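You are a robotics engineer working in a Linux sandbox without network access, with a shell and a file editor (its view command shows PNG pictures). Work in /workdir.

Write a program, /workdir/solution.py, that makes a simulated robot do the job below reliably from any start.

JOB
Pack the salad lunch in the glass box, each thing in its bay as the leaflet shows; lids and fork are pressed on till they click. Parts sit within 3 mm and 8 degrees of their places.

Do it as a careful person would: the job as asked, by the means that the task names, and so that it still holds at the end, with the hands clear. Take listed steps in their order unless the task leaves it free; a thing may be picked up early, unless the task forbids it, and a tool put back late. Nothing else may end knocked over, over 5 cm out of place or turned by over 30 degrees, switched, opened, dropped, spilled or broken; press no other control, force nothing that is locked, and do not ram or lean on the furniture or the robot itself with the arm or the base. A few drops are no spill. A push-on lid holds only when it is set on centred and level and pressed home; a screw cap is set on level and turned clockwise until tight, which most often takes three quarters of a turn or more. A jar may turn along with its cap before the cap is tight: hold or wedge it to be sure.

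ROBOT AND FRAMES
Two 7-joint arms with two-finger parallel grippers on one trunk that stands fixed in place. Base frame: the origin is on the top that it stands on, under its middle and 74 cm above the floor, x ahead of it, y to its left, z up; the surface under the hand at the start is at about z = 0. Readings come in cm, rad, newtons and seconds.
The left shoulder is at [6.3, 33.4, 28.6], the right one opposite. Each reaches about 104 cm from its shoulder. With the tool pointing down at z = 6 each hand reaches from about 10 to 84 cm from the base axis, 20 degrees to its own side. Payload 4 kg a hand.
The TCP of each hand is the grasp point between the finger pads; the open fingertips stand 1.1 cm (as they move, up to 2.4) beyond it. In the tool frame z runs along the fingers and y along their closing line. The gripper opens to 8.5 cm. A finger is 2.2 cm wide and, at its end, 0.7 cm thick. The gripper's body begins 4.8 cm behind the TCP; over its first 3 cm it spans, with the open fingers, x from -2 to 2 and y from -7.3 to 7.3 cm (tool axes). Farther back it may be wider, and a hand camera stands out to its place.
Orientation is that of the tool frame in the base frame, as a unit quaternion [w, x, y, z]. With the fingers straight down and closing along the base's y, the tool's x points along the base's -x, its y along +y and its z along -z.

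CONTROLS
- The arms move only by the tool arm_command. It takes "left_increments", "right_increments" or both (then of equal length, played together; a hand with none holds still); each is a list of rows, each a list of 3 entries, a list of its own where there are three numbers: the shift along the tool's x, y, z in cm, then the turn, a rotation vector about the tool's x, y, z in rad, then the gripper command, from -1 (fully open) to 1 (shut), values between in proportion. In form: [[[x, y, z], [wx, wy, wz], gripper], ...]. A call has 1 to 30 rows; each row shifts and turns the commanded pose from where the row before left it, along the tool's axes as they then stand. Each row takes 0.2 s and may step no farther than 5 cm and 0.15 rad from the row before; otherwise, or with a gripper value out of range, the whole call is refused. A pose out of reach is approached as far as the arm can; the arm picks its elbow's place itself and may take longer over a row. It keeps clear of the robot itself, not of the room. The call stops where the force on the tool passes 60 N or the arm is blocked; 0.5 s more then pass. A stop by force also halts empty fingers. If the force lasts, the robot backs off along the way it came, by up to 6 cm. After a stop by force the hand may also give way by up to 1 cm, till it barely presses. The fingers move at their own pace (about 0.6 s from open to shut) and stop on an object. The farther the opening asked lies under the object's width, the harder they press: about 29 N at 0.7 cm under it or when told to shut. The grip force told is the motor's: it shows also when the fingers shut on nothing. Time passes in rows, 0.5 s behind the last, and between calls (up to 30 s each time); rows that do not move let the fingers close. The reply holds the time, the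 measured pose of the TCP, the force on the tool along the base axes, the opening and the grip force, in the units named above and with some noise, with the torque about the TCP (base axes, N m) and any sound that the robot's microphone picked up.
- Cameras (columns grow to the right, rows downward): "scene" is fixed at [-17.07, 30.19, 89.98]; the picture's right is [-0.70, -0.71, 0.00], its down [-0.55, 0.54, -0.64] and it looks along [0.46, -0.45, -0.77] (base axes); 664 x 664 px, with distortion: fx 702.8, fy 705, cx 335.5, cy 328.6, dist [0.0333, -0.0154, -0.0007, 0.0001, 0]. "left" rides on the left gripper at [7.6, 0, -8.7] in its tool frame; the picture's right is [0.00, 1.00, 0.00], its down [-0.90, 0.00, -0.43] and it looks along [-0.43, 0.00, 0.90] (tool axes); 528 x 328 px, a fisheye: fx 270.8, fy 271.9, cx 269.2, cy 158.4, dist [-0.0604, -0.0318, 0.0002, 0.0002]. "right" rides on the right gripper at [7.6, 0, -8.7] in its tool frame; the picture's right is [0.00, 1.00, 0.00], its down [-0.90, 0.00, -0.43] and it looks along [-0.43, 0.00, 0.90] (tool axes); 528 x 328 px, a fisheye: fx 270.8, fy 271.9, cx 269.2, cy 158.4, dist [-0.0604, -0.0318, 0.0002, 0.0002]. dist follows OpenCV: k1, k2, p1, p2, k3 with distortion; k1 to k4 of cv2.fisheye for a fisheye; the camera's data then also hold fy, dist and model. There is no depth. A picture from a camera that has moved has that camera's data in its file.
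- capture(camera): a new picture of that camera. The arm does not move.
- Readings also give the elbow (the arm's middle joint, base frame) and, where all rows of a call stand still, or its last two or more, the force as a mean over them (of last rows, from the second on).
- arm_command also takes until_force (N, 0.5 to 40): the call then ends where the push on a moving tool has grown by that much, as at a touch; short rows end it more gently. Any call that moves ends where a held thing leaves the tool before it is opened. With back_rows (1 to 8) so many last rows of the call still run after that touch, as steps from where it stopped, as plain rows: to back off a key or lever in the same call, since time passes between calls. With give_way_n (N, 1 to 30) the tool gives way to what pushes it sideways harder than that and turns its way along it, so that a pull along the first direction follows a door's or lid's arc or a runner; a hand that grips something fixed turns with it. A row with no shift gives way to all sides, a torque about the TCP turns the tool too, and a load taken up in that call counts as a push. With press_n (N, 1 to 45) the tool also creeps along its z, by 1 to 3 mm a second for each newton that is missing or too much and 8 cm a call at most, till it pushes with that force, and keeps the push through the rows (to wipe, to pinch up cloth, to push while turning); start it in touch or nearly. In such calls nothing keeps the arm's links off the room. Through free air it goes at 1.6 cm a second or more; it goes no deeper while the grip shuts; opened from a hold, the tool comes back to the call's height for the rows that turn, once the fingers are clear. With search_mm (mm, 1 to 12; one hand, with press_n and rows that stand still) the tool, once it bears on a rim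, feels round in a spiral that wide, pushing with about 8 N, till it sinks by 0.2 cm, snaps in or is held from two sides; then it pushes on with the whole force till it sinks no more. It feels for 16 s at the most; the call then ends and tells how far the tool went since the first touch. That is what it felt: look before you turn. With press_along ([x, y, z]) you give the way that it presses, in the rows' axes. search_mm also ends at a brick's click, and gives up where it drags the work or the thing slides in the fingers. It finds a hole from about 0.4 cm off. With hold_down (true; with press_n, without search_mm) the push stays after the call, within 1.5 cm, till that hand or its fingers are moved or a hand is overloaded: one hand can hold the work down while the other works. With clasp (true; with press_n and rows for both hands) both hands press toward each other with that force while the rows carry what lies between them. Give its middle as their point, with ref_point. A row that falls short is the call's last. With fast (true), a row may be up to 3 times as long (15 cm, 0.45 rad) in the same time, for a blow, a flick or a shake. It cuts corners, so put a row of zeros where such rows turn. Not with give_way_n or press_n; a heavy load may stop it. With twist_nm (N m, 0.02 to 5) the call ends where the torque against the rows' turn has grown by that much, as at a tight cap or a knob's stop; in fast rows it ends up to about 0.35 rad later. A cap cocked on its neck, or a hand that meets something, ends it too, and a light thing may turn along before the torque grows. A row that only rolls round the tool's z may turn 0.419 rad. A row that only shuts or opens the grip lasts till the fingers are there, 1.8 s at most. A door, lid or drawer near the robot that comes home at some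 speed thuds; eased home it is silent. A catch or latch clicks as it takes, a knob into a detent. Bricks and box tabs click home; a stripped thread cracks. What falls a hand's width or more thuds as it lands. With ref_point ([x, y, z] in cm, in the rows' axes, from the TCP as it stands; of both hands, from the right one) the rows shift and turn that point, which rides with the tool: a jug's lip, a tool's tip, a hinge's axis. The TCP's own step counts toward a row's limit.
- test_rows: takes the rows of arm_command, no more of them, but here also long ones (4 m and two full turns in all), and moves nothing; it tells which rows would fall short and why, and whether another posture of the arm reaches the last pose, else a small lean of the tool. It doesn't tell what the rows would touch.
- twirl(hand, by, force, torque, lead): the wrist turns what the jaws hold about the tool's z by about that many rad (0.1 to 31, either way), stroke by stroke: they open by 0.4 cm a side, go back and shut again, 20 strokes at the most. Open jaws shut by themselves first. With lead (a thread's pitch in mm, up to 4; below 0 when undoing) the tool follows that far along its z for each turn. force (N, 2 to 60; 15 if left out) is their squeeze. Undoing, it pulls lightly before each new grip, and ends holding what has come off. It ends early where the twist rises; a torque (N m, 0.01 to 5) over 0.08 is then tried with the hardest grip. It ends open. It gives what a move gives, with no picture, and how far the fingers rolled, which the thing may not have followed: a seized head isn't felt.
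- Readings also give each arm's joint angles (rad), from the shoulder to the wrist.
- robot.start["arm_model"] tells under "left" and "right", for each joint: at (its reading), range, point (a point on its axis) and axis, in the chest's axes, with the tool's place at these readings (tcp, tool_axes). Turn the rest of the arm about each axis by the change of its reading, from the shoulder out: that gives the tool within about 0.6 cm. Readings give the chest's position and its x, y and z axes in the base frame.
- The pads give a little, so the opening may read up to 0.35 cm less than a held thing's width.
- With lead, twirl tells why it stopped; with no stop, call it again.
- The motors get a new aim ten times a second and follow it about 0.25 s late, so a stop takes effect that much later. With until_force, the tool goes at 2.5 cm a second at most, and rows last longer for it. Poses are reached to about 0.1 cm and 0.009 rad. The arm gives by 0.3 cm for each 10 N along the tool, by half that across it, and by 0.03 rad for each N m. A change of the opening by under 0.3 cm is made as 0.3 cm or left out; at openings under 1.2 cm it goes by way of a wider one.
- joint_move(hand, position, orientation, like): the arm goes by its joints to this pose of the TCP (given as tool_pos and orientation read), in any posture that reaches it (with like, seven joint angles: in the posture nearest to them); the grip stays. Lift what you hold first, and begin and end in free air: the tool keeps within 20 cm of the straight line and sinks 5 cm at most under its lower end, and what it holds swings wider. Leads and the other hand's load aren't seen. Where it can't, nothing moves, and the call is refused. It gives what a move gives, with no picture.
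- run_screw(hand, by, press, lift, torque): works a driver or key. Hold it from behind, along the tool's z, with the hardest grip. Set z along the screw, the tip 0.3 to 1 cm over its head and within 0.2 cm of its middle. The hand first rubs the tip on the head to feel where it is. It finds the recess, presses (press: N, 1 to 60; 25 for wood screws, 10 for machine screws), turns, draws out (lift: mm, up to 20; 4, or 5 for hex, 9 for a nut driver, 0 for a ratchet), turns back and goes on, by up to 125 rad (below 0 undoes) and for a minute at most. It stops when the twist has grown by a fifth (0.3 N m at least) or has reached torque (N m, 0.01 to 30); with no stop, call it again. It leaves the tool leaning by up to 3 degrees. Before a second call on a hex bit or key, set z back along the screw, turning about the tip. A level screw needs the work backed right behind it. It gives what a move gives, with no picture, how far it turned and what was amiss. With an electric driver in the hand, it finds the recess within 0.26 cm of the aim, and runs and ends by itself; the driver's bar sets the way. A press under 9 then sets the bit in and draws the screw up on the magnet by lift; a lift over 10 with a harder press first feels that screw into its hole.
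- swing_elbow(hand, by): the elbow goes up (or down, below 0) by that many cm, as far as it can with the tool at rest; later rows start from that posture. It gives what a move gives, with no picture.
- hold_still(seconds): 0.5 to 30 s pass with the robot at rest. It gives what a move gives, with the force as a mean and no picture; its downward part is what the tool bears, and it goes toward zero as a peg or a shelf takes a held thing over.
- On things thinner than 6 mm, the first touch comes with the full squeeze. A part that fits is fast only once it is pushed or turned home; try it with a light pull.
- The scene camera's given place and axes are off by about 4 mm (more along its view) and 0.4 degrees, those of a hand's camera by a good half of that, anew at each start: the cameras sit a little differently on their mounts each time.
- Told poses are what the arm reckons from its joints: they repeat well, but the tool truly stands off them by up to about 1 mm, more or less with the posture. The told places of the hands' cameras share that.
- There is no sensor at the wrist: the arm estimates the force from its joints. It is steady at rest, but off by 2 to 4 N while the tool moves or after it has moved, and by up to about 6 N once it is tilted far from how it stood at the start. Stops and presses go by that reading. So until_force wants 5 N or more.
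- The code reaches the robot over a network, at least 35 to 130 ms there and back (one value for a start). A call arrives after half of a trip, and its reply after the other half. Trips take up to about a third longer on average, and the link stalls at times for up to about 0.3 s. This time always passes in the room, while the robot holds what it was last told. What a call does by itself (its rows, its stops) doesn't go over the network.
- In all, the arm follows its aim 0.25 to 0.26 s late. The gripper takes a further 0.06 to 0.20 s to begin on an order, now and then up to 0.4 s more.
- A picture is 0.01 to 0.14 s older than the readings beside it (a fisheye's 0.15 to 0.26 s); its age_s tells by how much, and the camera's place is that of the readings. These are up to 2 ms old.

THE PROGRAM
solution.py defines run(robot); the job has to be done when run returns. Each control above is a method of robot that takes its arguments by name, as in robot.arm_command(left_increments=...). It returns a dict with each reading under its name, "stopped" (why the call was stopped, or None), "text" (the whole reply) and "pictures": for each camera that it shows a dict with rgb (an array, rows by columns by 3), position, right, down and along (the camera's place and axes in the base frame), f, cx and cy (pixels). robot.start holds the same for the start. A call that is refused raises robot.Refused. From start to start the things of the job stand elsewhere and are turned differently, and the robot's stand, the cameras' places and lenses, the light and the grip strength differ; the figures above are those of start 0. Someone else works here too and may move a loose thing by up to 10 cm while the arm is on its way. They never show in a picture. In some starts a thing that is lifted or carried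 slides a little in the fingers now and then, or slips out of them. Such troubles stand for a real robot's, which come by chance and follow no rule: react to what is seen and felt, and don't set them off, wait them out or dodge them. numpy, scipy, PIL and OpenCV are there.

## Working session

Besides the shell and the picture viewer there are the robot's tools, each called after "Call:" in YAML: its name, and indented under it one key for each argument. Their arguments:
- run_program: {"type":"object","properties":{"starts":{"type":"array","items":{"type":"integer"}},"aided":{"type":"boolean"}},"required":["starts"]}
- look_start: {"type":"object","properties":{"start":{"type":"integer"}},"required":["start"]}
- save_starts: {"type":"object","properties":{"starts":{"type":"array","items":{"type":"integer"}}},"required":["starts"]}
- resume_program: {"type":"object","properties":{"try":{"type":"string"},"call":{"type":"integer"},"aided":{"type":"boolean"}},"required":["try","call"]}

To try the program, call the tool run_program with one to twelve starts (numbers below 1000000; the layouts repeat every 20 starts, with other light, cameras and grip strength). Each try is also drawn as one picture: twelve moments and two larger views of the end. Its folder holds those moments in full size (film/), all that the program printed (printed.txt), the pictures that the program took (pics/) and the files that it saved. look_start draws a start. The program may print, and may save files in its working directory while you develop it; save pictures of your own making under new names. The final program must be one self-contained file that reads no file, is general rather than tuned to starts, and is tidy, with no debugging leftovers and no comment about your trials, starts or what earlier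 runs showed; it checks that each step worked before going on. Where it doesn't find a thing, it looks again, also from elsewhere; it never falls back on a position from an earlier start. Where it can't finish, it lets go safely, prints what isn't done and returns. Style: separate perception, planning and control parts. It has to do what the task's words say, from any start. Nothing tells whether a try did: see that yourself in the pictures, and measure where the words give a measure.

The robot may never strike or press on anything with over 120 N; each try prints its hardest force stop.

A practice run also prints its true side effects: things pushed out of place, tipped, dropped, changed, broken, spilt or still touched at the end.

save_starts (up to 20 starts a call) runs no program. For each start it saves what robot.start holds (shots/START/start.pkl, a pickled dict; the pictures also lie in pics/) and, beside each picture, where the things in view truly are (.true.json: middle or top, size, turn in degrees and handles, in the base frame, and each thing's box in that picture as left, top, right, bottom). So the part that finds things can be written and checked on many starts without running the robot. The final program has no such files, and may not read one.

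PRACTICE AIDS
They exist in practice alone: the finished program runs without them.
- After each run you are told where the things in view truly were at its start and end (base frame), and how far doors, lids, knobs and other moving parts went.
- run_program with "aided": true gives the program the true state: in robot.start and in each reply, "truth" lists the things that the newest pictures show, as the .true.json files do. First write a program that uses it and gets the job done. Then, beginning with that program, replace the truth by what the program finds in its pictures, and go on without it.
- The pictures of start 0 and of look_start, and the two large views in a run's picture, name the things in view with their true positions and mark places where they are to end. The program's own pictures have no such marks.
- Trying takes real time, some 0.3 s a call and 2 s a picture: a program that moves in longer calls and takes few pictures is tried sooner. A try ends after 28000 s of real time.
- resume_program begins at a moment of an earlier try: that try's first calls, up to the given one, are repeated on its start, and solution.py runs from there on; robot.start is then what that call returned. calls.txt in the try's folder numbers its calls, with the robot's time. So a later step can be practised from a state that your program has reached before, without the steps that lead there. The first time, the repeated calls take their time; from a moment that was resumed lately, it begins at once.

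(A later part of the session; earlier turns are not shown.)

```bash
cd /workdir/dev/parts; cat 0*.py 10_*.py 12_*.py 14_*.py 2>/dev/null
```

```text
"""Pack the salad lunch: dividers, food, pots, pot lids, box lid and fork, as the leaflet shows.

Lengths are in cm, angles in rad, forces in N. A pose is a 4 x 4 matrix. The frame of a thing has
its origin under its middle, x along its length and z up.
"""
import functools
import itertools
import math
from collections import namedtuple

import cv2
import numpy as np
from scipy.spatial.transform import Rotation

# =============================================================================================
# Geometry
# =============================================================================================

UP = np.array([0.0, 0.0, 1.0])
DEG = math.pi / 180


def unit(v):
    return v / (np.linalg.norm(v, axis=-1, keepdims=True) + 1e-12)


def rotation(vector):
    return cv2.Rodrigues(np.asarray(vector, float))[0]


def rotation_vector(matrix):
    return Rotation.from_matrix(matrix).as_rotvec()


def about_x(angle):
    c, s = math.cos(angle), math.sin(angle)
    return np.array([[1, 0, 0], [0, c, -s], [0, s, c]])


def about_y(angle):
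    c, s = math.cos(angle), math.sin(angle)
    return np.array([[c, 0, s], [0, 1, 0], [-s, 0, c]])


def about_z(angle):
    c, s = math.cos(angle), math.sin(angle)
    return np.array([[c, -s, 0], [s, c, 0], [0, 0, 1]])


def frame(place=(0, 0, 0), axes=None):
    pose = np.eye(4)
    pose[:3, 3] = place
    if axes is not None:
        pose[:3, :3] = axes
    return pose


def level(x, y, z, yaw=0.0):
    return frame((x, y, z), about_z(yaw))


def inverse(pose):
    return frame(-pose[:3, :3].T @ pose[:3, 3], pose[:3, :3].T)


def transform(pose, points):
    return np.asarray(points, float) @ pose[:3, :3].T + pose[:3, 3]


def shifted(pose, shift):
    return frame(pose[:3, 3] + shift, pose[:3, :3])


def nudged(pose, step):
    """The pose moved by a shift and a rotation vector, both in its own axes."""
    return pose @ frame(step[:3], rotation(step[3:]))


def difference(start, end):
    """The step that nudges start to end."""
    relative = inverse(start) @ end
    return np.r_[relative[:3, 3], rotation_vector(relative[:3, :3])]


def yaw_of(pose):
    return math.atan2(pose[1, 0], pose[0, 0])


def tilt_of(pose):
    return math.acos(np.clip(pose[2, 2], -1, 1))


def ramp(value, low, high):
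    return np.clip((value - low) / (high - low), 0, 1)


def wrapped(angle, period=2 * math.pi):
    return (angle + period / 2) % period - period / 2


def tool_axes(yaw, lean=0.0):
    """Fingers down; the camera looks toward yaw, and lean tips the fingers that way too."""
    return about_z(yaw) @ about_y(math.pi - lean)


def rounded_outline(length, width, radius, z, centre=0.0, steps=6):
    """The corners of a rounded rectangle, anticlockwise."""
    points = []
    for quarter, (sx, sy) in enumerate(((1, 1), (-1, 1), (-1, -1), (1, -1))):
        for angle in (quarter + np.linspace(0, 1, steps if radius else 1)) * math.pi / 2:
            points.append((centre + sx * (length / 2 - radius) + radius * math.cos(angle),
                           sy * (width / 2 - radius) + radius * math.sin(angle), z))
    return np.array(points)


def oval_outline(length, width, z, centre=0.0, steps=48):
    """Points round an ellipse, anticlockwise."""
    angles = np.arange(steps) * 2 * math.pi / steps
    return np.c_[centre + length / 2 * np.cos(angles), width / 2 * np.sin(angles), np.full(steps, z)]


class Solid:
    """A block with rounded upright edges, given by its middle and its size."""

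    def __init__(self, pose, size, radius=0.0):
        self.pose, self.size, self.radius = pose, np.asarray(size, float), radius

    def placed(self, pose):
        return Solid(pose @ self.pose, self.size, self.radius)

    def distance(self, points):
        beyond = abs((points - self.pose[:3, 3]) @ self.pose[:3, :3]) - self.size / 2
        x, y, z = beyond[..., 0] + self.radius, beyond[..., 1] + self.radius, beyond[..., 2]
        side = (np.hypot(np.maximum(x, 0), np.maximum(y, 0)) + np.minimum(np.maximum(x, y), 0)
                - self.radius)
        return np.hypot(np.maximum(side, 0), np.maximum(z, 0)) + np.minimum(np.maximum(side, z), 0)

    def hides(self, eye, points, behind=False):
        """Which points it covers as seen from the eye; with behind, also those that it backs."""
        start, ray = (eye - self.pose[:3, 3]) @ self.pose[:3, :3], (points - eye) @ self.pose[:3, :3]
        ray = np.where(abs(ray) < 1e-9, 1e-9, ray)
        middle, half = -start / ray, (self.size / 2 + 0.15) / abs(ray)
        enters, leaves = (middle - half).max(-1), (middle + half).min(-1)
        return (enters < leaves) & (leaves > 0) & (behind | (enters < 0.985))

    def corners(self):
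        rings = [rounded_outline(*self.size[:2], self.radius, side * self.size[2] / 2, steps=3)
                 for side in (-1, 1)]
        points = np.vstack(rings + [(ring + np.roll(ring, 1, 0)) / 2 for ring in rings])
        return transform(self.pose, points)


def block(length, width, bottom, top, radius=0.0, x=0.0, y=0.0):
    return Solid(frame((x, y, (bottom + top) / 2)), (length, width, top - bottom), radius)


def nearby(solids, point, radius):
    return [solid for solid in solids if solid.distance(point) < radius]


def gap(points, radii, solids):
    """The least distance between balls and solids."""
    if not len(solids):
        return math.inf
    return min(float((solid.distance(points) - radii).min()) for solid in solids)


# =============================================================================================
# The robot's shape and reach
# =============================================================================================

SIDES = ("left", "right")
OUTWARD = {"left": 1, "right": -1}
SHOULDERS = {side: np.array([6.0, 33.0 * sign, 28.6]) for side, sign in OUTWARD.items()}
UPPER_ARM, FOREARM, WRIST_TO_TCP = 42.1, 31.4, 30.95
WRIST_REACH = (24.9, 72.7)
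JOINT_LIMITS = np.array([2.9, 2.1, 2.9, 2.53, 2.9, 1.97, 2.9])
SWIVELS = (0.0, 0.35, -0.35, 0.7, -0.7)
FULLY_OPEN = 8.5
ARM_RADIUS = 5.0
SWING_MARGIN = 2.0
CAMERA_MOUNT = frame((7.56, 0, -8.73), about_y(-25.45 * DEG) @ about_z(math.pi / 2))

TABLE = [block(400, 400, -20, 0)]
MAST = [block(5, 5, 0, 110, 2.5), block(10, 10, 0, 7, 5), block(20, 8, 6, 11, 2, x=-1)]
COLUMNS = {side: block(9.6, 9.6, 0, 33, 4.8, *SHOULDERS[side][:2]) for side in SIDES}

Posture = namedtuple("Posture", "joints elbow wrist strain")
Stop = namedtuple("Stop", "tool posture")


def joint_signs(side):
    sign = OUTWARD[side]
    return np.array([-sign, 1, sign, 1, sign, 1, sign])


def solve_posture(side, tool, swivel):
    """The joint angles for a tool pose, with the elbow swivelled from straight up, or None."""
    shoulder, wrist = SHOULDERS[side], tool[:3, 3] - WRIST_TO_TCP * tool[:3, 2]
    span = np.linalg.norm(wrist - shoulder)
    if not WRIST_REACH[0] <= span <= WRIST_REACH[1]:
        return None
    line = (wrist - shoulder) / span
    along = (UPPER_ARM ** 2 - FOREARM ** 2 + span ** 2) / (2 * span)
    upward = unit(UP - line[2] * line)
    outward = math.cos(swivel) * upward + math.sin(swivel) * np.cross(line, upward)
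    elbow = shoulder + along * line + math.sqrt(UPPER_ARM ** 2 - along ** 2) * outward
    upper = (elbow - shoulder) / UPPER_ARM
    ahead = math.copysign(1, upper[:2] @ line[:2])
    angles = [math.atan2(ahead * upper[1], ahead * upper[0]), ahead * math.acos(min(upper[2], 1))]
    axes = about_z(angles[0]) @ about_y(angles[1])
    for link in (wrist - elbow, tool[:3, 2]):
        x, y, z = axes.T @ link
        angles += [math.atan2(y, x), math.atan2(math.hypot(x, y), z)]
        axes = axes @ about_z(angles[-2]) @ about_y(angles[-1])
    x, y, _ = -axes.T @ tool[:3, 0]
    joints = np.array(angles + [math.atan2(y, x)]) * joint_signs(side)
    if (abs(joints) > JOINT_LIMITS).any() or joints[5] < 0.25:
        return None
    strain = (abs(swivel) + 2 * max(abs(joints[6]) - 2.5, 0) + 0.2 * max(span - 70.5, 0)
              + 0.2 * max(26.5 - span, 0) + max(0.5 - joints[5], 0))
    return Posture(joints, elbow, wrist, strain)


def posture_at(side, joints):
    """The tool pose and the posture for joint angles."""
    angles = joints * joint_signs(side)
    axes, points = np.eye(3), [SHOULDERS[side]]
    for index, length in enumerate((UPPER_ARM, FOREARM, WRIST_TO_TCP)):
        axes = axes @ about_z(angles[2 * index]) @ about_y(angles[2 * index + 1])
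        points.append(points[-1] + length * axes[:, 2])
    tool = frame(points[3], axes @ about_z(angles[6] + math.pi))
    return tool, Posture(joints, points[1], points[2], 0.0)


def arm_balls(side, posture):
    share = np.linspace(0, 1, 9)[:, None]
    upper = SHOULDERS[side] + share * (posture.elbow - SHOULDERS[side])
    return np.vstack([upper, posture.elbow + share * (posture.wrist - posture.elbow)])


def tip_reach(opening):
    """How far the fingertips stand beyond the TCP."""
    return math.sqrt(5.75 ** 2 - (opening / 2 - 0.57) ** 2) - 3.3


@functools.lru_cache(maxsize=256)
def finger_points(opening):
    """Points on the surface of both fingers, in the tool frame."""
    sections = [(0.0, 1.1, 0.7), (0.5, 1.1, 0.95), (1.0, 1.1, 1.25), (1.7, 1.1, 1.3),
                (2.4, 1.1, 1.3), (3.1, 1.1, 1.3), (3.8, 1.3, 1.4), (4.4, 1.9, 2.6), (5.1, 2.0, 3.05)]
    tip = tip_reach(opening)
    return np.array([(x * half, side * (opening / 2 + y * thick), tip - back)
                     for back, half, thick in sections for side in (-1, 1)
                     for x in (-1, -0.5, 0, 0.5, 1) for y in np.linspace(0, 1, 3 if thick < 2 else 6)])


def gripper_parts(opening):
    """Convex parts of the gripper that its own camera sees, as points in the tool frame."""
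    fingers, tip = finger_points(opening), tip_reach(opening)
    parts = [np.array([(x, y, z) for x in (-2, 2) for y in (-3.5, 3.5) for z in (-6.1, -7)])]
    for side in (-1, 1):
        finger = fingers[fingers[:, 1] * side > 0]
        pad, knuckle = finger[finger[:, 2] > tip - 4], finger[finger[:, 2] < tip - 3.5]
        links = [(x, side * y, -6.2) for x in (-2, 2) for y in (1.0, 7.0)]
        parts += [pad, np.vstack([knuckle, links])]
    return parts


def hand_balls():
    """Balls (x, y, z, radius) that cover the hand behind its fingers, in the tool frame."""
    balls = [(0, y, -5.8, 1.9) for y in (-5.2, -3, 3, 5.2)] + [(0, y, -8, 2.2) for y in (-4.5, 4.5)]
    balls += [(0, 0, z, 3.9) for z in (-10, -13)] + [(0, 0, z, 4.6) for z in range(-17, -32, -4)]
    balls += [(8.4, 0, -10.4, 3.2), (5, 0, -12.5, 2.2)] + [(5.5, y, -16, 2.6) for y in (-3, 0, 3)]
    return np.array(balls, float)


HAND_BALLS = hand_balls()


# =============================================================================================
# The things of the job
# =============================================================================================

BOX_FLOOR, BOARD_TOP = 0.7, 1.2

# A patch is a convex part that shows in one material. A face is a flat patch seen from above only.
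Patch = namedtuple("Patch", "material corners is_face", defaults=[False])


def has_fallen(pose):
    return pose[2, 2] < 0.5


class Kind:
    """The looks and the bulk of a kind of thing.

    Its outline repeats after a turn by period (0 if it is round); turns are those at which it is
    easily mistaken for itself; falls are the other ways in which it can come to lie, and then it
    may show other patches.
    """

    def __init__(self, name, size, patches, solids, period=math.pi, turns=(0,), falls=(), body=(),
                 fallen_patches=None):
        self.name, self.size, self.patches, self.solids = name, np.array(size, float), patches, solids
        self.fallen_patches = fallen_patches or patches
        self.period, self.turns, self.falls = period, np.array(turns) * DEG, falls
        self.material = patches[0].material
        self.middle = np.array([0, 0, size[2] / 2])
        self.hull = np.vstack([patch.corners for patch in patches] + list(body))

    def patches_at(self, pose):
        return self.fallen_patches if has_fallen(pose) else self.patches

    def resting(self, x, y, support, axes):
        """The pose in which it lies on a support with its middle over x, y."""
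        pose = frame(np.array([x, y, 0]) - axes @ self.middle, axes)
        lowest = transform(pose, self.hull)[:, 2].min() if axes[2, 2] < 0.999 else pose[2, 3]
        return shifted(pose, UP * (support - lowest))


def slab(length, width, radius, bottom, top, centre=0.0):
    return np.vstack([rounded_outline(length, width, radius, z, centre) for z in (bottom, top)])


def drum(bottom_width, bottom, top_width, top):
    return np.vstack([oval_outline(bottom_width, bottom_width, bottom),
                      oval_outline(top_width, top_width, top)])


def make_leaflet():
    """The sheet on its stand, known by the green lids that are printed in its lower row."""
    sheet = frame((0, 0, 13.3), about_x(60 * DEG))
    slanted = np.array([(-2.3, 2.3, 0), (3.6, 0.8, 0), (2.3, -2.3, 0), (-3.6, -0.8, 0)])
    prints = [slanted + (-8.1, -7.7, 0), slanted + (8.0, -7.1, 0),
              rounded_outline(7.2, 4.9, 0, 0) + (16.0, -8.35, 0)]
    return Kind("leaflet", (42, 16, 27), [Patch("green", transform(sheet, each)) for each in prints],
                [Solid(sheet @ frame((0, 0.4, 0)), (42.4, 30.4, 0.4)), block(42, 12, 0, 13, y=6)],
                period=2 * math.pi)


def make_box():
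    """The glass hardly shows; the box is known by the two green strips under its floor."""
    strips = [Patch("green", rounded_outline(2.4, 10.4, 0, 0.15, side * 7.6), True) for side in (-1, 1)]
    walls = [block(20, 0.4, 0, 6.3, y=side * 6.5) for side in (-1, 1)]
    walls += [block(0.4, 13.4, 0, 6.3, x=side * 9.8) for side in (-1, 1)]
    return Kind("glass box", (20, 13.4, 6.3), strips, walls + [block(20, 13.4, 0, BOX_FLOOR)])


def make_board(length, width):
    return Kind("board", (length, width, BOARD_TOP), [Patch("board", slab(length, width, 1.2, 0.6, BOARD_TOP))],
                [block(length, width, 0, BOARD_TOP, 1.2)])


def make_divider(name, length, ribs=()):
    return Kind(name, (length, 0.3, 4.8), [Patch("green", slab(length, 0.3, 0, 0.05, 4.82))],
                [block(length, 0.3, 0, 4.8), *ribs])


def make_egg():
    """Half an egg with its cut face up; the yolk lies a little toward -x."""
    patches = [Patch("yolk", oval_outline(2.44, 2.44, 2.27, -0.2), True),
               Patch("pale", oval_outline(5.54, 4.34, 2.24), True)]
    bowl = [oval_outline(5.5 * scale, 4.3 * scale, z) for z, scale in ((0, 0.4), (0.5, 0.7), (1.3, 0.92))]
    return Kind("egg", (5.5, 4.3, 2.2), patches, [block(5.5, 4.3, 0, 2.2, 2.1)],
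                turns=range(0, 360, 45), body=bowl)


def make_pot(name, material):
    """Standing, a pot shows its glass under the filling's top; lying, it shows the whole filling."""
    top = Patch(material, oval_outline(3.98, 3.98, 3.27), True)
    return Kind(name, (4.3, 4.3, 3.4), [top, Patch("glass", drum(3.8, 0.02, 4.08, 3.3))],
                [block(4.3, 4.3, 0, 3.4, 2.15)], period=0, falls=[about_y(86 * DEG)],
                body=[drum(3.82, 0, 4.3, 3.4)], fallen_patches=[top, Patch("glass", drum(3.69, 0.3, 4.02, 3.27))])


LEAFLET, BOX, BOARDS = make_leaflet(), make_box(), [make_board(30, 25), make_board(28, 23)]
LONG_DIVIDER = make_divider("long divider", 12.3, [block(1.0, 1.1, 0, 4.8)])
SHORT_DIVIDER = make_divider("short divider", 9.2)
LETTUCE = Kind("lettuce", (5.5, 5.0, 3.8), [Patch("leaf", slab(5.56, 4.95, 1.2, 0.05, 3.8))],
               [block(5.5, 5.0, 0, 3.8, 1.2)], turns=(0, 45, 90, 135))
EGG, DRESSING, BACON = make_egg(), make_pot("dressing pot", "pale"), make_pot("bacon pot", "red")
POT_LID = Kind("pot lid", (5, 5, 1.1), [Patch("green", drum(4.88, 0.03, 4.94, 1.1))],
               [block(5, 5, 0, 1.1, 2.5)], period=0)
BOX_LID = Kind("box lid", (20.4, 13.8, 2.7), [Patch("green", slab(20.36, 13.76, 1.28, 0.75, 0.96))],
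               [block(20.4, 13.8, 0, 1.0, 1.2), block(9, 2.4, 1.0, 2.0)]
               + [block(1.2, 2.4, 2.0, 2.7, x=side * 3.9) for side in (-1, 1)],
               body=[slab(19, 12.4, 1, 0, 0.7)])
FORK = Kind("fork", (16, 2.2, 0.9), [Patch("red", slab(12.3, 1.24, 0, 0.16, 0.9, -1.7)),
                                     Patch("red", slab(3.54, 2.17, 0, 0.1, 0.36, 6.23))],
            [block(12.5, 1.4, 0, 0.9, x=-1.75), block(3.5, 2.2, 0, 0.5, x=6.25)],
            turns=(0, 180), body=[slab(12.5, 1.4, 0, 0, 0.9, -1.75)])
FIXTURES, DIVIDERS = (LEAFLET, BOX, *BOARDS), (LONG_DIVIDER, SHORT_DIVIDER)
SOFT, CLICKING = (LETTUCE, EGG), (POT_LID, BOX_LID, FORK)
DIVIDER_RAIL = block(7, 1.6, 0, 1.0)

# A place lies in the frame of the thing that holds it. The box's x is to the right in the leaflet.
Place = namedtuple("Place", "kind holder pose")
LEAFLET_STEPS = [
    Place(LONG_DIVIDER, BOX, level(0, 0, BOX_FLOOR, math.pi / 2)),
    Place(SHORT_DIVIDER, BOX, level(-4.87, 0, BOX_FLOOR)),
    Place(SHORT_DIVIDER, BOX, level(4.87, 0, BOX_FLOOR)),
    Place(LETTUCE, BOX, level(-4.83, 3.18, BOX_FLOOR)),
    Place(EGG, BOX, level(-4.83, -3.18, BOX_FLOOR)),
    Place(DRESSING, BOX, level(4.83, 3.18, BOX_FLOOR)),
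    Place(BACON, BOX, level(4.83, -3.18, BOX_FLOOR)),
    Place(POT_LID, DRESSING, level(0, 0, 2.6)),
    Place(POT_LID, BACON, level(0, 0, 2.6)),
    Place(BOX_LID, BOX, level(0, 0, 5.75)),
    Place(FORK, BOX_LID, level(0.1, 0, 2.0)),
]
HEIGHTS_IN_BOX = {**{place.kind: (BOX_FLOOR,) for place in LEAFLET_STEPS},
                  POT_LID: (BOX_FLOOR, 3.35), BOX_LID: (5.8,), FORK: (7.8, 6.7)}
```

```bash
cd /workdir/dev/parts; cat 20_*.py 22_*.py 23_*.py
```

```text
# =============================================================================================
# Perception: pictures and colours
# =============================================================================================

DARK_LEVEL = 5

# How much a pixel looks like each material. The measures are logarithms of colour ratios, taken
# against the table top: green to red, green to blue, and a hue that shadows leave unchanged.
MATERIALS = {
    "green": lambda gr, gb, hue: ramp(hue, 0.24, 0.48) * ramp(gr, 0.10, 0.22),
    "leaf": lambda gr, gb, hue: ramp(gb + 0.5 * gr, 0.2, 0.65) * ramp(gr, -0.06, 0.04),
    "board": lambda gr, gb, hue: ramp(hue, 0.06, 0.17),
    "yolk": lambda gr, gb, hue: ramp(gb, 0.25, 0.8) * ramp(-gr, -0.02, 0.08) * ramp(hue, -0.08, 0.06),
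    "red": lambda gr, gb, hue: ramp(-hue, 0.04, 0.22),
    "pale": lambda gr, gb, hue: ramp(-abs(hue - 0.02), -0.17, -0.08),
    "glass": lambda gr, gb, hue: np.ones_like(hue),
}


class Camera:
    """What has been learnt about a hand's camera: how it sits on its mount and what white is."""

    def __init__(self):
        self.offset = np.zeros(6)
        self.white = np.ones(3, np.float32)

    def balance(self, views):
        """Take the bare table top, which fills most of these views, as white."""
        x, y = np.meshgrid(np.arange(4, 50.0), np.arange(-55, 56.0))
        table = np.stack([x, y, 0 * x], -1).reshape(-1, 3)
        colours = np.vstack([view.sample(view.smooth, view.project(table[view.shows(table)])[None])[0]
                             for view in views]) + DARK_LEVEL
        colours = colours[(colours.max(1) < 250) & (colours.min(1) > 40)]
        ratios = np.log(colours / colours[:, 1:2])
        typical = np.median(ratios, 0)
        for width in (0.12, 0.08, 0.05):
            typical = np.median(ratios[abs(ratios - typical).max(1) < width], 0)
        self.white = np.exp(typical).astype(np.float32)


class View:
    """One picture of a hand's fisheye camera."""

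    def __init__(self, picture, camera, tool, opening, covers=()):
        self.covers = list(covers)
        self.rgb, self.camera, self.tool, self.opening = picture["rgb"], camera, tool, opening
        u, _, vt = np.linalg.svd(np.array([picture[axis] for axis in ("right", "down", "along")]).T)
        self.told = frame(picture["position"], u @ vt)
        self.focal = np.array([picture["f"], picture["fy"]])
        self.centre = np.array([picture["cx"], picture["cy"]]) - 0.5
        self.lens = np.r_[np.asarray(picture["dist"])[3::-1], 1.0]
        self.smooth = cv2.GaussianBlur(self.rgb.astype(np.float32), (0, 0), 0.7)
        self.layers = {}
        self.clear = self.clear_of_hand()

    @property
    def pose(self):
        return nudged(self.told, self.camera.offset)

    @property
    def eye(self):
        return self.pose[:3, 3]

    def project(self, points):
        """The pixels of points in the base frame."""
        pose = self.pose
        local = (points - pose[:3, 3]) @ pose[:3, :3]
        radius = np.hypot(local[..., 0], local[..., 1]) + 1e-9
        angle = np.minimum(np.arctan2(radius, local[..., 2]), 1.25)
        bent = angle * np.polyval(self.lens, angle ** 2)
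        return local[..., :2] * (bent / radius)[..., None] * self.focal + self.centre

    def clear_of_hand(self):
        """The pixels that the lens covers and the gripper leaves free."""
        rows, columns = self.rgb.shape[:2]
        mask = np.zeros((rows, columns), np.uint8)
        cv2.circle(mask, np.rint(self.centre).astype(int), int(0.88 * self.focal[0]), 1, -1)
        mask[:3], mask[-3:] = 0, 0
        for part in gripper_parts(self.opening):
            outline = cv2.convexHull(np.rint(self.project(transform(self.tool, part))).astype(np.int32))
            cv2.fillConvexPoly(mask, outline, 0)
            cv2.polylines(mask, [outline], True, 0, 5)
        return mask

    @staticmethod
    def sample(image, pixels):
        pixels = pixels.astype(np.float32)
        return cv2.remap(image, pixels[..., 0], pixels[..., 1], cv2.INTER_LINEAR,
                         borderMode=cv2.BORDER_REPLICATE)

    def shows(self, points):
        """Which points fall on clear pixels."""
        pixels = np.rint(self.project(points)).astype(int)
        rows, columns = self.clear.shape
        return self.clear[pixels[..., 1].clip(0, rows - 1), pixels[..., 0].clip(0, columns - 1)] > 0

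    def hue_at(self, points):
        colour = self.sample(self.smooth, self.project(points)[None])[0].mean(0)
        red, green, blue = (colour + DARK_LEVEL) / self.camera.white
        return math.log(green / red) + 0.38 * math.log(green / blue)

    def layer(self, material):
        """Per pixel: brightness, two colour differences, and the likeness to a material."""
        if material not in self.layers:
            red, green, blue = cv2.split((self.smooth + DARK_LEVEL) / self.camera.white)
            gr, gb = (cv2.GaussianBlur(np.log(green / other), (0, 0), 0.6) for other in (red, blue))
            likeness = MATERIALS[material](gr, gb, gr + 0.38 * gb)
            self.layers[material] = cv2.merge([(red + 2 * green + blue) / 4, 2 * (green - red),
                                               0.8 * (green - blue), likeness.astype(np.float32)])
        return self.layers[material]


# =============================================================================================
# Perception: fitting a thing's outline to the edges in pictures
# =============================================================================================

PROFILE_STEP = 0.5
Edges = namedtuple("Edges", "points slopes offsets strengths")
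Fit = namedtuple("Fit", "pose score count")
Cover = namedtuple("Cover", "solid material")


def outline(patch, pose, view):
    """Points round a patch as a view sees it, each with its pixel and the outward direction there."""
    camera, corners = view.pose, transform(pose, patch.corners)
    local = (corners - camera[:3, 3]) @ camera[:3, :3]
    turned_away = patch.is_face and unit(camera[:3, 3] - corners[0]) @ pose[:3, 2] < 0.2
    if turned_away or local[:, 2].min() < 1:
        return None
    order = cv2.convexHull((local[:, :2] / local[:, 2:]).astype(np.float32), returnPoints=False)[:, 0]
    ring = corners[np.append(order, order[0])]
    lengths = np.linalg.norm(np.diff(view.project(ring), axis=0), axis=1)
    shares = np.r_[0, np.cumsum(lengths ** 0.8)]
    count = int(np.clip(lengths.sum() / 3.5, 16, 100))
    at = np.interp((np.arange(count) + 0.5) / count * shares[-1], shares, np.arange(len(ring)))
    index = at.astype(int)
    along = ring[index + 1] - ring[index]
    points = ring[index] + (at - index)[:, None] * along
    pixels, *moved = view.project(points + 0.01 * np.vstack([np.zeros(3), np.eye(3)])[:, None])
    jacobian = (np.stack(moved, -1) - pixels[..., None]) / 0.01
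    tangents = unit(np.einsum("nij,nj->ni", jacobian, unit(along)))
    normals = np.c_[tangents[:, 1], -tangents[:, 0]]
    return points, pixels, normals, np.einsum("ni,nij->nj", normals, jacobian)


def find_edges(patch, pose, view, covers, reach):
    """For the points in sight on a patch's outline, the best edge within so many pixels."""
    found = outline(patch, pose, view)
    if found is None:
        return None
    visible, eye = view.shows(found[0]), view.eye
    for cover in covers + view.covers:
        visible &= ~cover.solid.hides(eye, found[0], behind=cover.material == patch.material)
    if not visible.any():
        return None
    points, pixels, normals, slopes = (values[visible] for values in found)
    steps = np.arange(-reach - 2, reach + 2.1, PROFILE_STEP)
    profiles = view.sample(view.layer(patch.material), pixels[:, None] + steps[:, None] * normals[:, None])
    change = np.linalg.norm(profiles[:, 5:-3, :3] - profiles[:, 3:-5, :3], axis=-1)
    contrast = change / (profiles[:, :, 0].mean(1, keepdims=True) + 10)
    inside, outside = profiles[:, :-8, 3], profiles[:, 8:, 3]
    if patch.material in ("pale", "glass"):
        gate = inside
    else:
        gate = ramp(np.maximum(inside, profiles[:, 2:-6, 3]) - outside, 0.08, 0.4)
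    steps, rows = steps[4:-4], np.arange(len(points))
    peaks = (change[:, 1:-1] >= change[:, :-2]) & (change[:, 1:-1] >= change[:, 2:])
    strength = (ramp(contrast, 0.012, 0.05) * gate)[:, 1:-1] * peaks
    merit = strength * np.sqrt(contrast[:, 1:-1]) * np.exp(-0.7 * (steps[1:-1] / reach) ** 2)
    best = merit.argmax(1)
    before, peak, after = (change[rows, best + k] for k in range(3))
    fine = np.clip(0.5 * (before - after) / (before - 2 * peak + after - 1e-9), -1, 1)
    return Edges(points, slopes, steps[best + 1] + fine * PROFILE_STEP, strength[rows, best])


def edges_of(patches, pose, view, covers, reach):
    found = [find_edges(patch, pose, view, covers, reach) for patch in patches]
    return [edges for edges in found if edges is not None]


def sensitivity(edges, pivot):
    """How many pixels each edge point moves for a small shift and turn in the pivot's axes."""
    turning = np.cross(edges.points - pivot[:3, 3], edges.slopes)
    return np.hstack([edges.slopes @ pivot[:3, :3], turning @ pivot[:3, :3]])


def robust_step(matrix, offsets, strengths, so_far, spread, reach):
    """The step that best meets the edges, ignoring stray ones, while the sum keeps near the spread."""
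    prior, step = np.diag((0.6 / np.asarray(spread)) ** 2), np.zeros(len(so_far))
    for scale in np.array([4.0, 2.0, 1.0, 1.0]) * max(0.5, reach / 5):
        weighted = matrix.T * (strengths / (1 + ((matrix @ step - offsets) / scale) ** 2))
        step = np.linalg.solve(weighted @ matrix + prior, weighted @ offsets - prior @ so_far)
    return step


def covers_near(covers, kind, pose, views):
    """The covers that lie near a line of sight to a thing."""
    middle, radius = transform(pose, kind.middle), np.linalg.norm(kind.size) / 2 + 4
    sight = np.vstack([middle + np.arange(-9, 40, 3)[:, None] * unit(view.eye - middle) for view in views])
    return [cover for cover in covers if cover.solid.distance(sight).min() < radius]


def fit(kind, pose, views, covers, spread, reaches=(7, 5, 3, 2, 2), pivot=None):
    """Move a thing onto its edges. The spread tells how far it may go along the pivot's axes."""
    pivot = frame(transform(pose, kind.middle)) if pivot is None else pivot
    relative, total = inverse(pivot) @ pose, np.zeros(6)
    for reach in reaches:
        found = [edges for view in views for edges in edges_of(kind.patches_at(pose), pose, view, covers, reach)]
        if not found:
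            return Fit(pose, 0.0, 0)
        edges = Edges(*map(np.concatenate, zip(*found)))
        matrix = sensitivity(edges, frame(transform(pivot, total[:3]), pivot[:3, :3]))
        step = robust_step(matrix, edges.offsets, edges.strengths, total, spread, reach)
        total += step
        pose = nudged(pivot, total) @ relative
    met = edges.strengths * np.exp(-((matrix @ step - edges.offsets) / 1.1) ** 2)
    return Fit(pose, float(met.sum() / (len(met) + 12)), len(met))


def calibrate(camera, box_pose, views, covers):
    """Find how a camera sits on its mount from views all round the box. Returns the box's fit."""
    pivot, total = box_pose, np.zeros(12)
    spread = np.r_[2, 2, 1e-3, 1e-4, 1e-4, 0.1, [0.25] * 3, [0.004] * 3]
    for reach in (9, 7, 5, 3, 2, 2):
        box_pose, camera.offset = nudged(pivot, total[:6]), total[6:].copy()
        found = [(edges, view) for view in views for edges in edges_of(BOX.patches, box_pose, view, covers, reach)]
        matrix = np.vstack([np.hstack([sensitivity(edges, box_pose), -sensitivity(edges, view.pose)])
                            for edges, view in found])
        edges = Edges(*map(np.concatenate, zip(*(edges for edges, _ in found))))
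        total += robust_step(matrix, edges.offsets, edges.strengths, total, spread, reach)
    camera.offset = total[6:].copy()
    return fit(BOX, nudged(pivot, total[:6]), views, covers, spread[:6], (2,))


# =============================================================================================
# Perception: finding things
# =============================================================================================

CELL = 0.5
CELLS = np.stack(np.meshgrid(np.arange(-8, 62, CELL), np.arange(-66, 66, CELL), 0.0, indexing="ij"), -1)[:, :, 0]
IN_REACH = (np.linalg.norm(CELLS, axis=-1) < 72) & (abs(CELLS[..., 1]) < 58) & (CELLS[..., 0] > -5)
POT_DISC = cv2.getStructuringElement(cv2.MORPH_ELLIPSE, (13, 13))
GOOD_FIT, POOR_FIT, WELL_SEEN = 0.42, 0.25, 30
STILL = np.array([0.15, 0.15, 1e-3, 1e-4, 1e-4, 0.015])
RESTING = np.array([3, 3, 1e-3, 1e-4, 1e-4, 0.5])
LOOSE = np.array([3, 3, 1.0, 0.35, 0.35, 0.5])


def marks_on_cells(view, material, cells):
    """How much each cell looks like a material. Pale things are small, bright or creamy spots."""
    layer = view.sample(view.layer(material), view.project(cells))
    if material != "pale":
        return layer[..., 3]
    brightness = np.log(layer[..., 0])
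    creaminess = cv2.GaussianBlur(layer[..., 2] / layer[..., 0], (0, 0), 1)
    brighter, creamier = (cv2.morphologyEx(each, cv2.MORPH_TOPHAT, POT_DISC) for each in (brightness, creaminess))
    return layer[..., 3] * np.maximum(ramp(brighter, 0.05, 0.2), ramp(creamier, 0.03, 0.1))


def evidence(material, height, views, covers):
    """Per cell of the table: how much it looks like the material, and how well it has been seen."""
    cells, total, weight = CELLS + UP * height, np.zeros(CELLS.shape[:2]), np.zeros(CELLS.shape[:2])
    for view in views:
        steepness = unit(view.eye - cells)[..., 2]
        seen = view.shows(cells) & (steepness > 0.55)
        for cover in covers + view.covers:
            seen[seen] = ~cover.solid.hides(view.eye, cells[seen], behind=True)
        weight += seen * steepness ** 6
        total += seen * steepness ** 6 * marks_on_cells(view, material, cells)
    return total / (weight + 1e-6), np.minimum(weight / 0.1, 1)


def stencil(marks, yaw):
    """A thing's marks as seen from above, and the band round them, both on cells."""
    radius = int(max(abs(mark[:, :2]).max() for mark in marks) * 1.45 / CELL) + 7
    inside = np.zeros((2 * radius + 1,) * 2, np.uint8)
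    for mark in marks:
        cells = (mark @ about_z(yaw).T)[:, 1::-1] / CELL + radius
        cv2.fillConvexPoly(inside, cv2.convexHull(np.rint(cells * 16).astype(np.int32)), 1, shift=4)
    distance = cv2.distanceTransform(1 - inside, cv2.DIST_L2, 5) * CELL
    band = (distance > 1.2) & (distance < 2.6)
    return inside / inside.sum(), band / band.sum()


def candidates(kind, views, covers, count):
    """The places (x, y, yaw) at which the views look most like a thing of this kind."""
    marks = [patch.corners for patch in kind.patches if patch.material == kind.material]
    height = np.vstack(marks)[:, 2].mean() + (0 if kind in FIXTURES else 0.6)
    likeness, seen = evidence(kind.material, height, views, covers)
    yaws = np.arange(0, kind.period, min(1.0 / kind.size[0], 0.3)) if kind.period else [0.0]
    if kind is LEAFLET:
        yaws = [yaw for yaw in yaws if math.sin(yaw) < -0.8]
    scores = np.array([cv2.filter2D(seen * (likeness - 0.2), -1, inside) - 1.2 * cv2.filter2D(seen * likeness, -1, band)
                       for inside, band in (stencil(marks, yaw) for yaw in yaws)])
    best, found = scores.max(0) * IN_REACH, []
    while len(found) < count and best.max() > 0.02:
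        cell = np.unravel_index(best.argmax(), best.shape)
        found.append((*CELLS[cell][:2], yaws[scores[:, cell[0], cell[1]].argmax()]))
        best[np.linalg.norm(CELLS - CELLS[cell], axis=-1) < 3] = 0
    return found


def best_views(views, point, count):
    """The nearest and steepest of the views that show a point."""
    showing = [view for view in views if view.shows(point)]
    return sorted(showing, key=lambda view: np.linalg.norm(view.eye - point) / unit(view.eye - point)[2] ** 2)[:count]


def settle(kind, x, y, yaw, supports, views, covers):
    """The best fit near a place, out of all the ways in which the thing may lie there."""
    views = best_views(views, np.array([x, y, 2.0]), 4)
    if not views:
        return Fit(level(x, y, 0, yaw), 0.0, 0)
    covers = covers_near(covers, kind, level(x, y, 0), views)

    def best(starts, spread):
        spread = spread * (1, 1, 1, 0.02 if kind is FORK else 1, 1, 1)
        pivots = [frame(transform(pose, kind.middle), about_z(yaw_of(pose))) for pose in starts]
        return max((fit(kind, pose, views, covers, spread, pivot=pivot) for pose, pivot in zip(starts, pivots)),
                   key=lambda found: found.score)

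    upright = [kind.resting(x, y, z, about_z(yaw + turn)) for z in supports for turn in kind.turns]
    flat = best(upright, RESTING)
    if kind in FIXTURES:
        return flat
    options = [(flat, 0.0)]
    if flat.score < 0.85:
        pivot = frame(transform(flat.pose, kind.middle))
        leans = [rotation((0.4, 0.7)[way % 2] * about_z(way * 36 * DEG)[:, 0]) for way in range(10)]
        starts = [pivot @ frame(axes=lean) @ inverse(pivot) @ flat.pose for lean in leans if kind.size[0] < 8]
        tilted = best([flat.pose, *starts], LOOSE)
        tilted = best([tilted.pose @ level(0, 0, 0, turn) for turn in kind.turns], LOOSE)
        marked = len(supports) > 1 and tilt_of(tilted.pose) * kind.size[0] > 0.65
        options.append((tilted, -0.04 if marked else -0.15))
    if flat.score < 0.7 and kind.falls:
        starts = [kind.resting(x, y, z, about_z(yaw + turn) @ fall) for fall in kind.falls
                  for z in supports for turn in np.arange(12) * 30 * DEG]
        options.append((best(starts, RESTING), -0.05))
    return max(options, key=lambda option: option[0].score + option[1])[0]


def right_way_round(kind, pose, views, solids):
    """Tell by the colours what the outline leaves open.

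    The lettuce has its pale core toward -y; a lying pot's open end lacks the green of the glass.
    """
    votes, middle = 0.0, transform(pose, kind.middle)
    if kind is LETTUCE:
        rim, core = (transform(pose, oval_outline(2.6, 0.8, 3.8, steps=12) + (0, y, 0)) for y in (1.2, -1.0))
        votes = sum(view.hue_at(rim) - view.hue_at(core) for view in views if view.shows(middle))
        return pose if votes >= 0 else pose @ level(0, 0, 0, math.pi)
    if kind not in (DRESSING, BACON) or not has_fallen(pose):
        return pose
    for view in views:
        sight, axis = unit(view.eye - middle), pose[:3, 2]
        facing = sight @ axis
        end = transform(pose, oval_outline(1.6, 1.6, 3.27 if facing > 0 else 0.3, steps=8))
        side = middle + 2 * unit(sight - facing * axis) + np.linspace(-0.7, 0.7, 5)[:, None] * axis
        if abs(facing) > 0.3 and view.shows(end).all() and not any(s.hides(view.eye, end).any() for s in solids):
            votes += facing * (view.hue_at(side) - view.hue_at(end) - 0.01)
    if votes >= 0:
        return pose
    return fit(kind, frame(middle) @ level(0, 0, 0, math.pi) @ frame(-middle) @ pose, views, [], RESTING).pose


def held_pose(kind, held, view, covers):
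    """How a thing sits in the fingers, in the tool frame. They let it slide, but only along them."""
    expected = view.tool @ held
    steady = fit(kind, expected, [view], covers, (0.15, 0.03, 0.03, 0.003, 0.005, 0.003), pivot=view.tool)
    slid = fit(kind, expected, [view], covers, (1.0, 0.05, 1.0, 0.01, 0.3, 0.02), (22, 14, 9, 5, 3, 2),
               pivot=view.tool)
    best = slid if slid.score > max(steady.score + 0.12, POOR_FIT) else steady
    if kind in DIVIDERS:
        return steady._replace(pose=held)
    return best._replace(pose=inverse(view.tool) @ best.pose)


def centred(kind, held, planned):
    """How a thing sits in the tool frame once the pads have squared it up between them."""
    middle = transform(held, kind.middle)
    pitch = rotation_vector(held[:3, :3] @ planned[:3, :3].T)[1]
    axes = about_y(pitch) @ planned[:3, :3]
    return frame(middle * (1, 0, 1) - axes @ kind.middle, axes)
```

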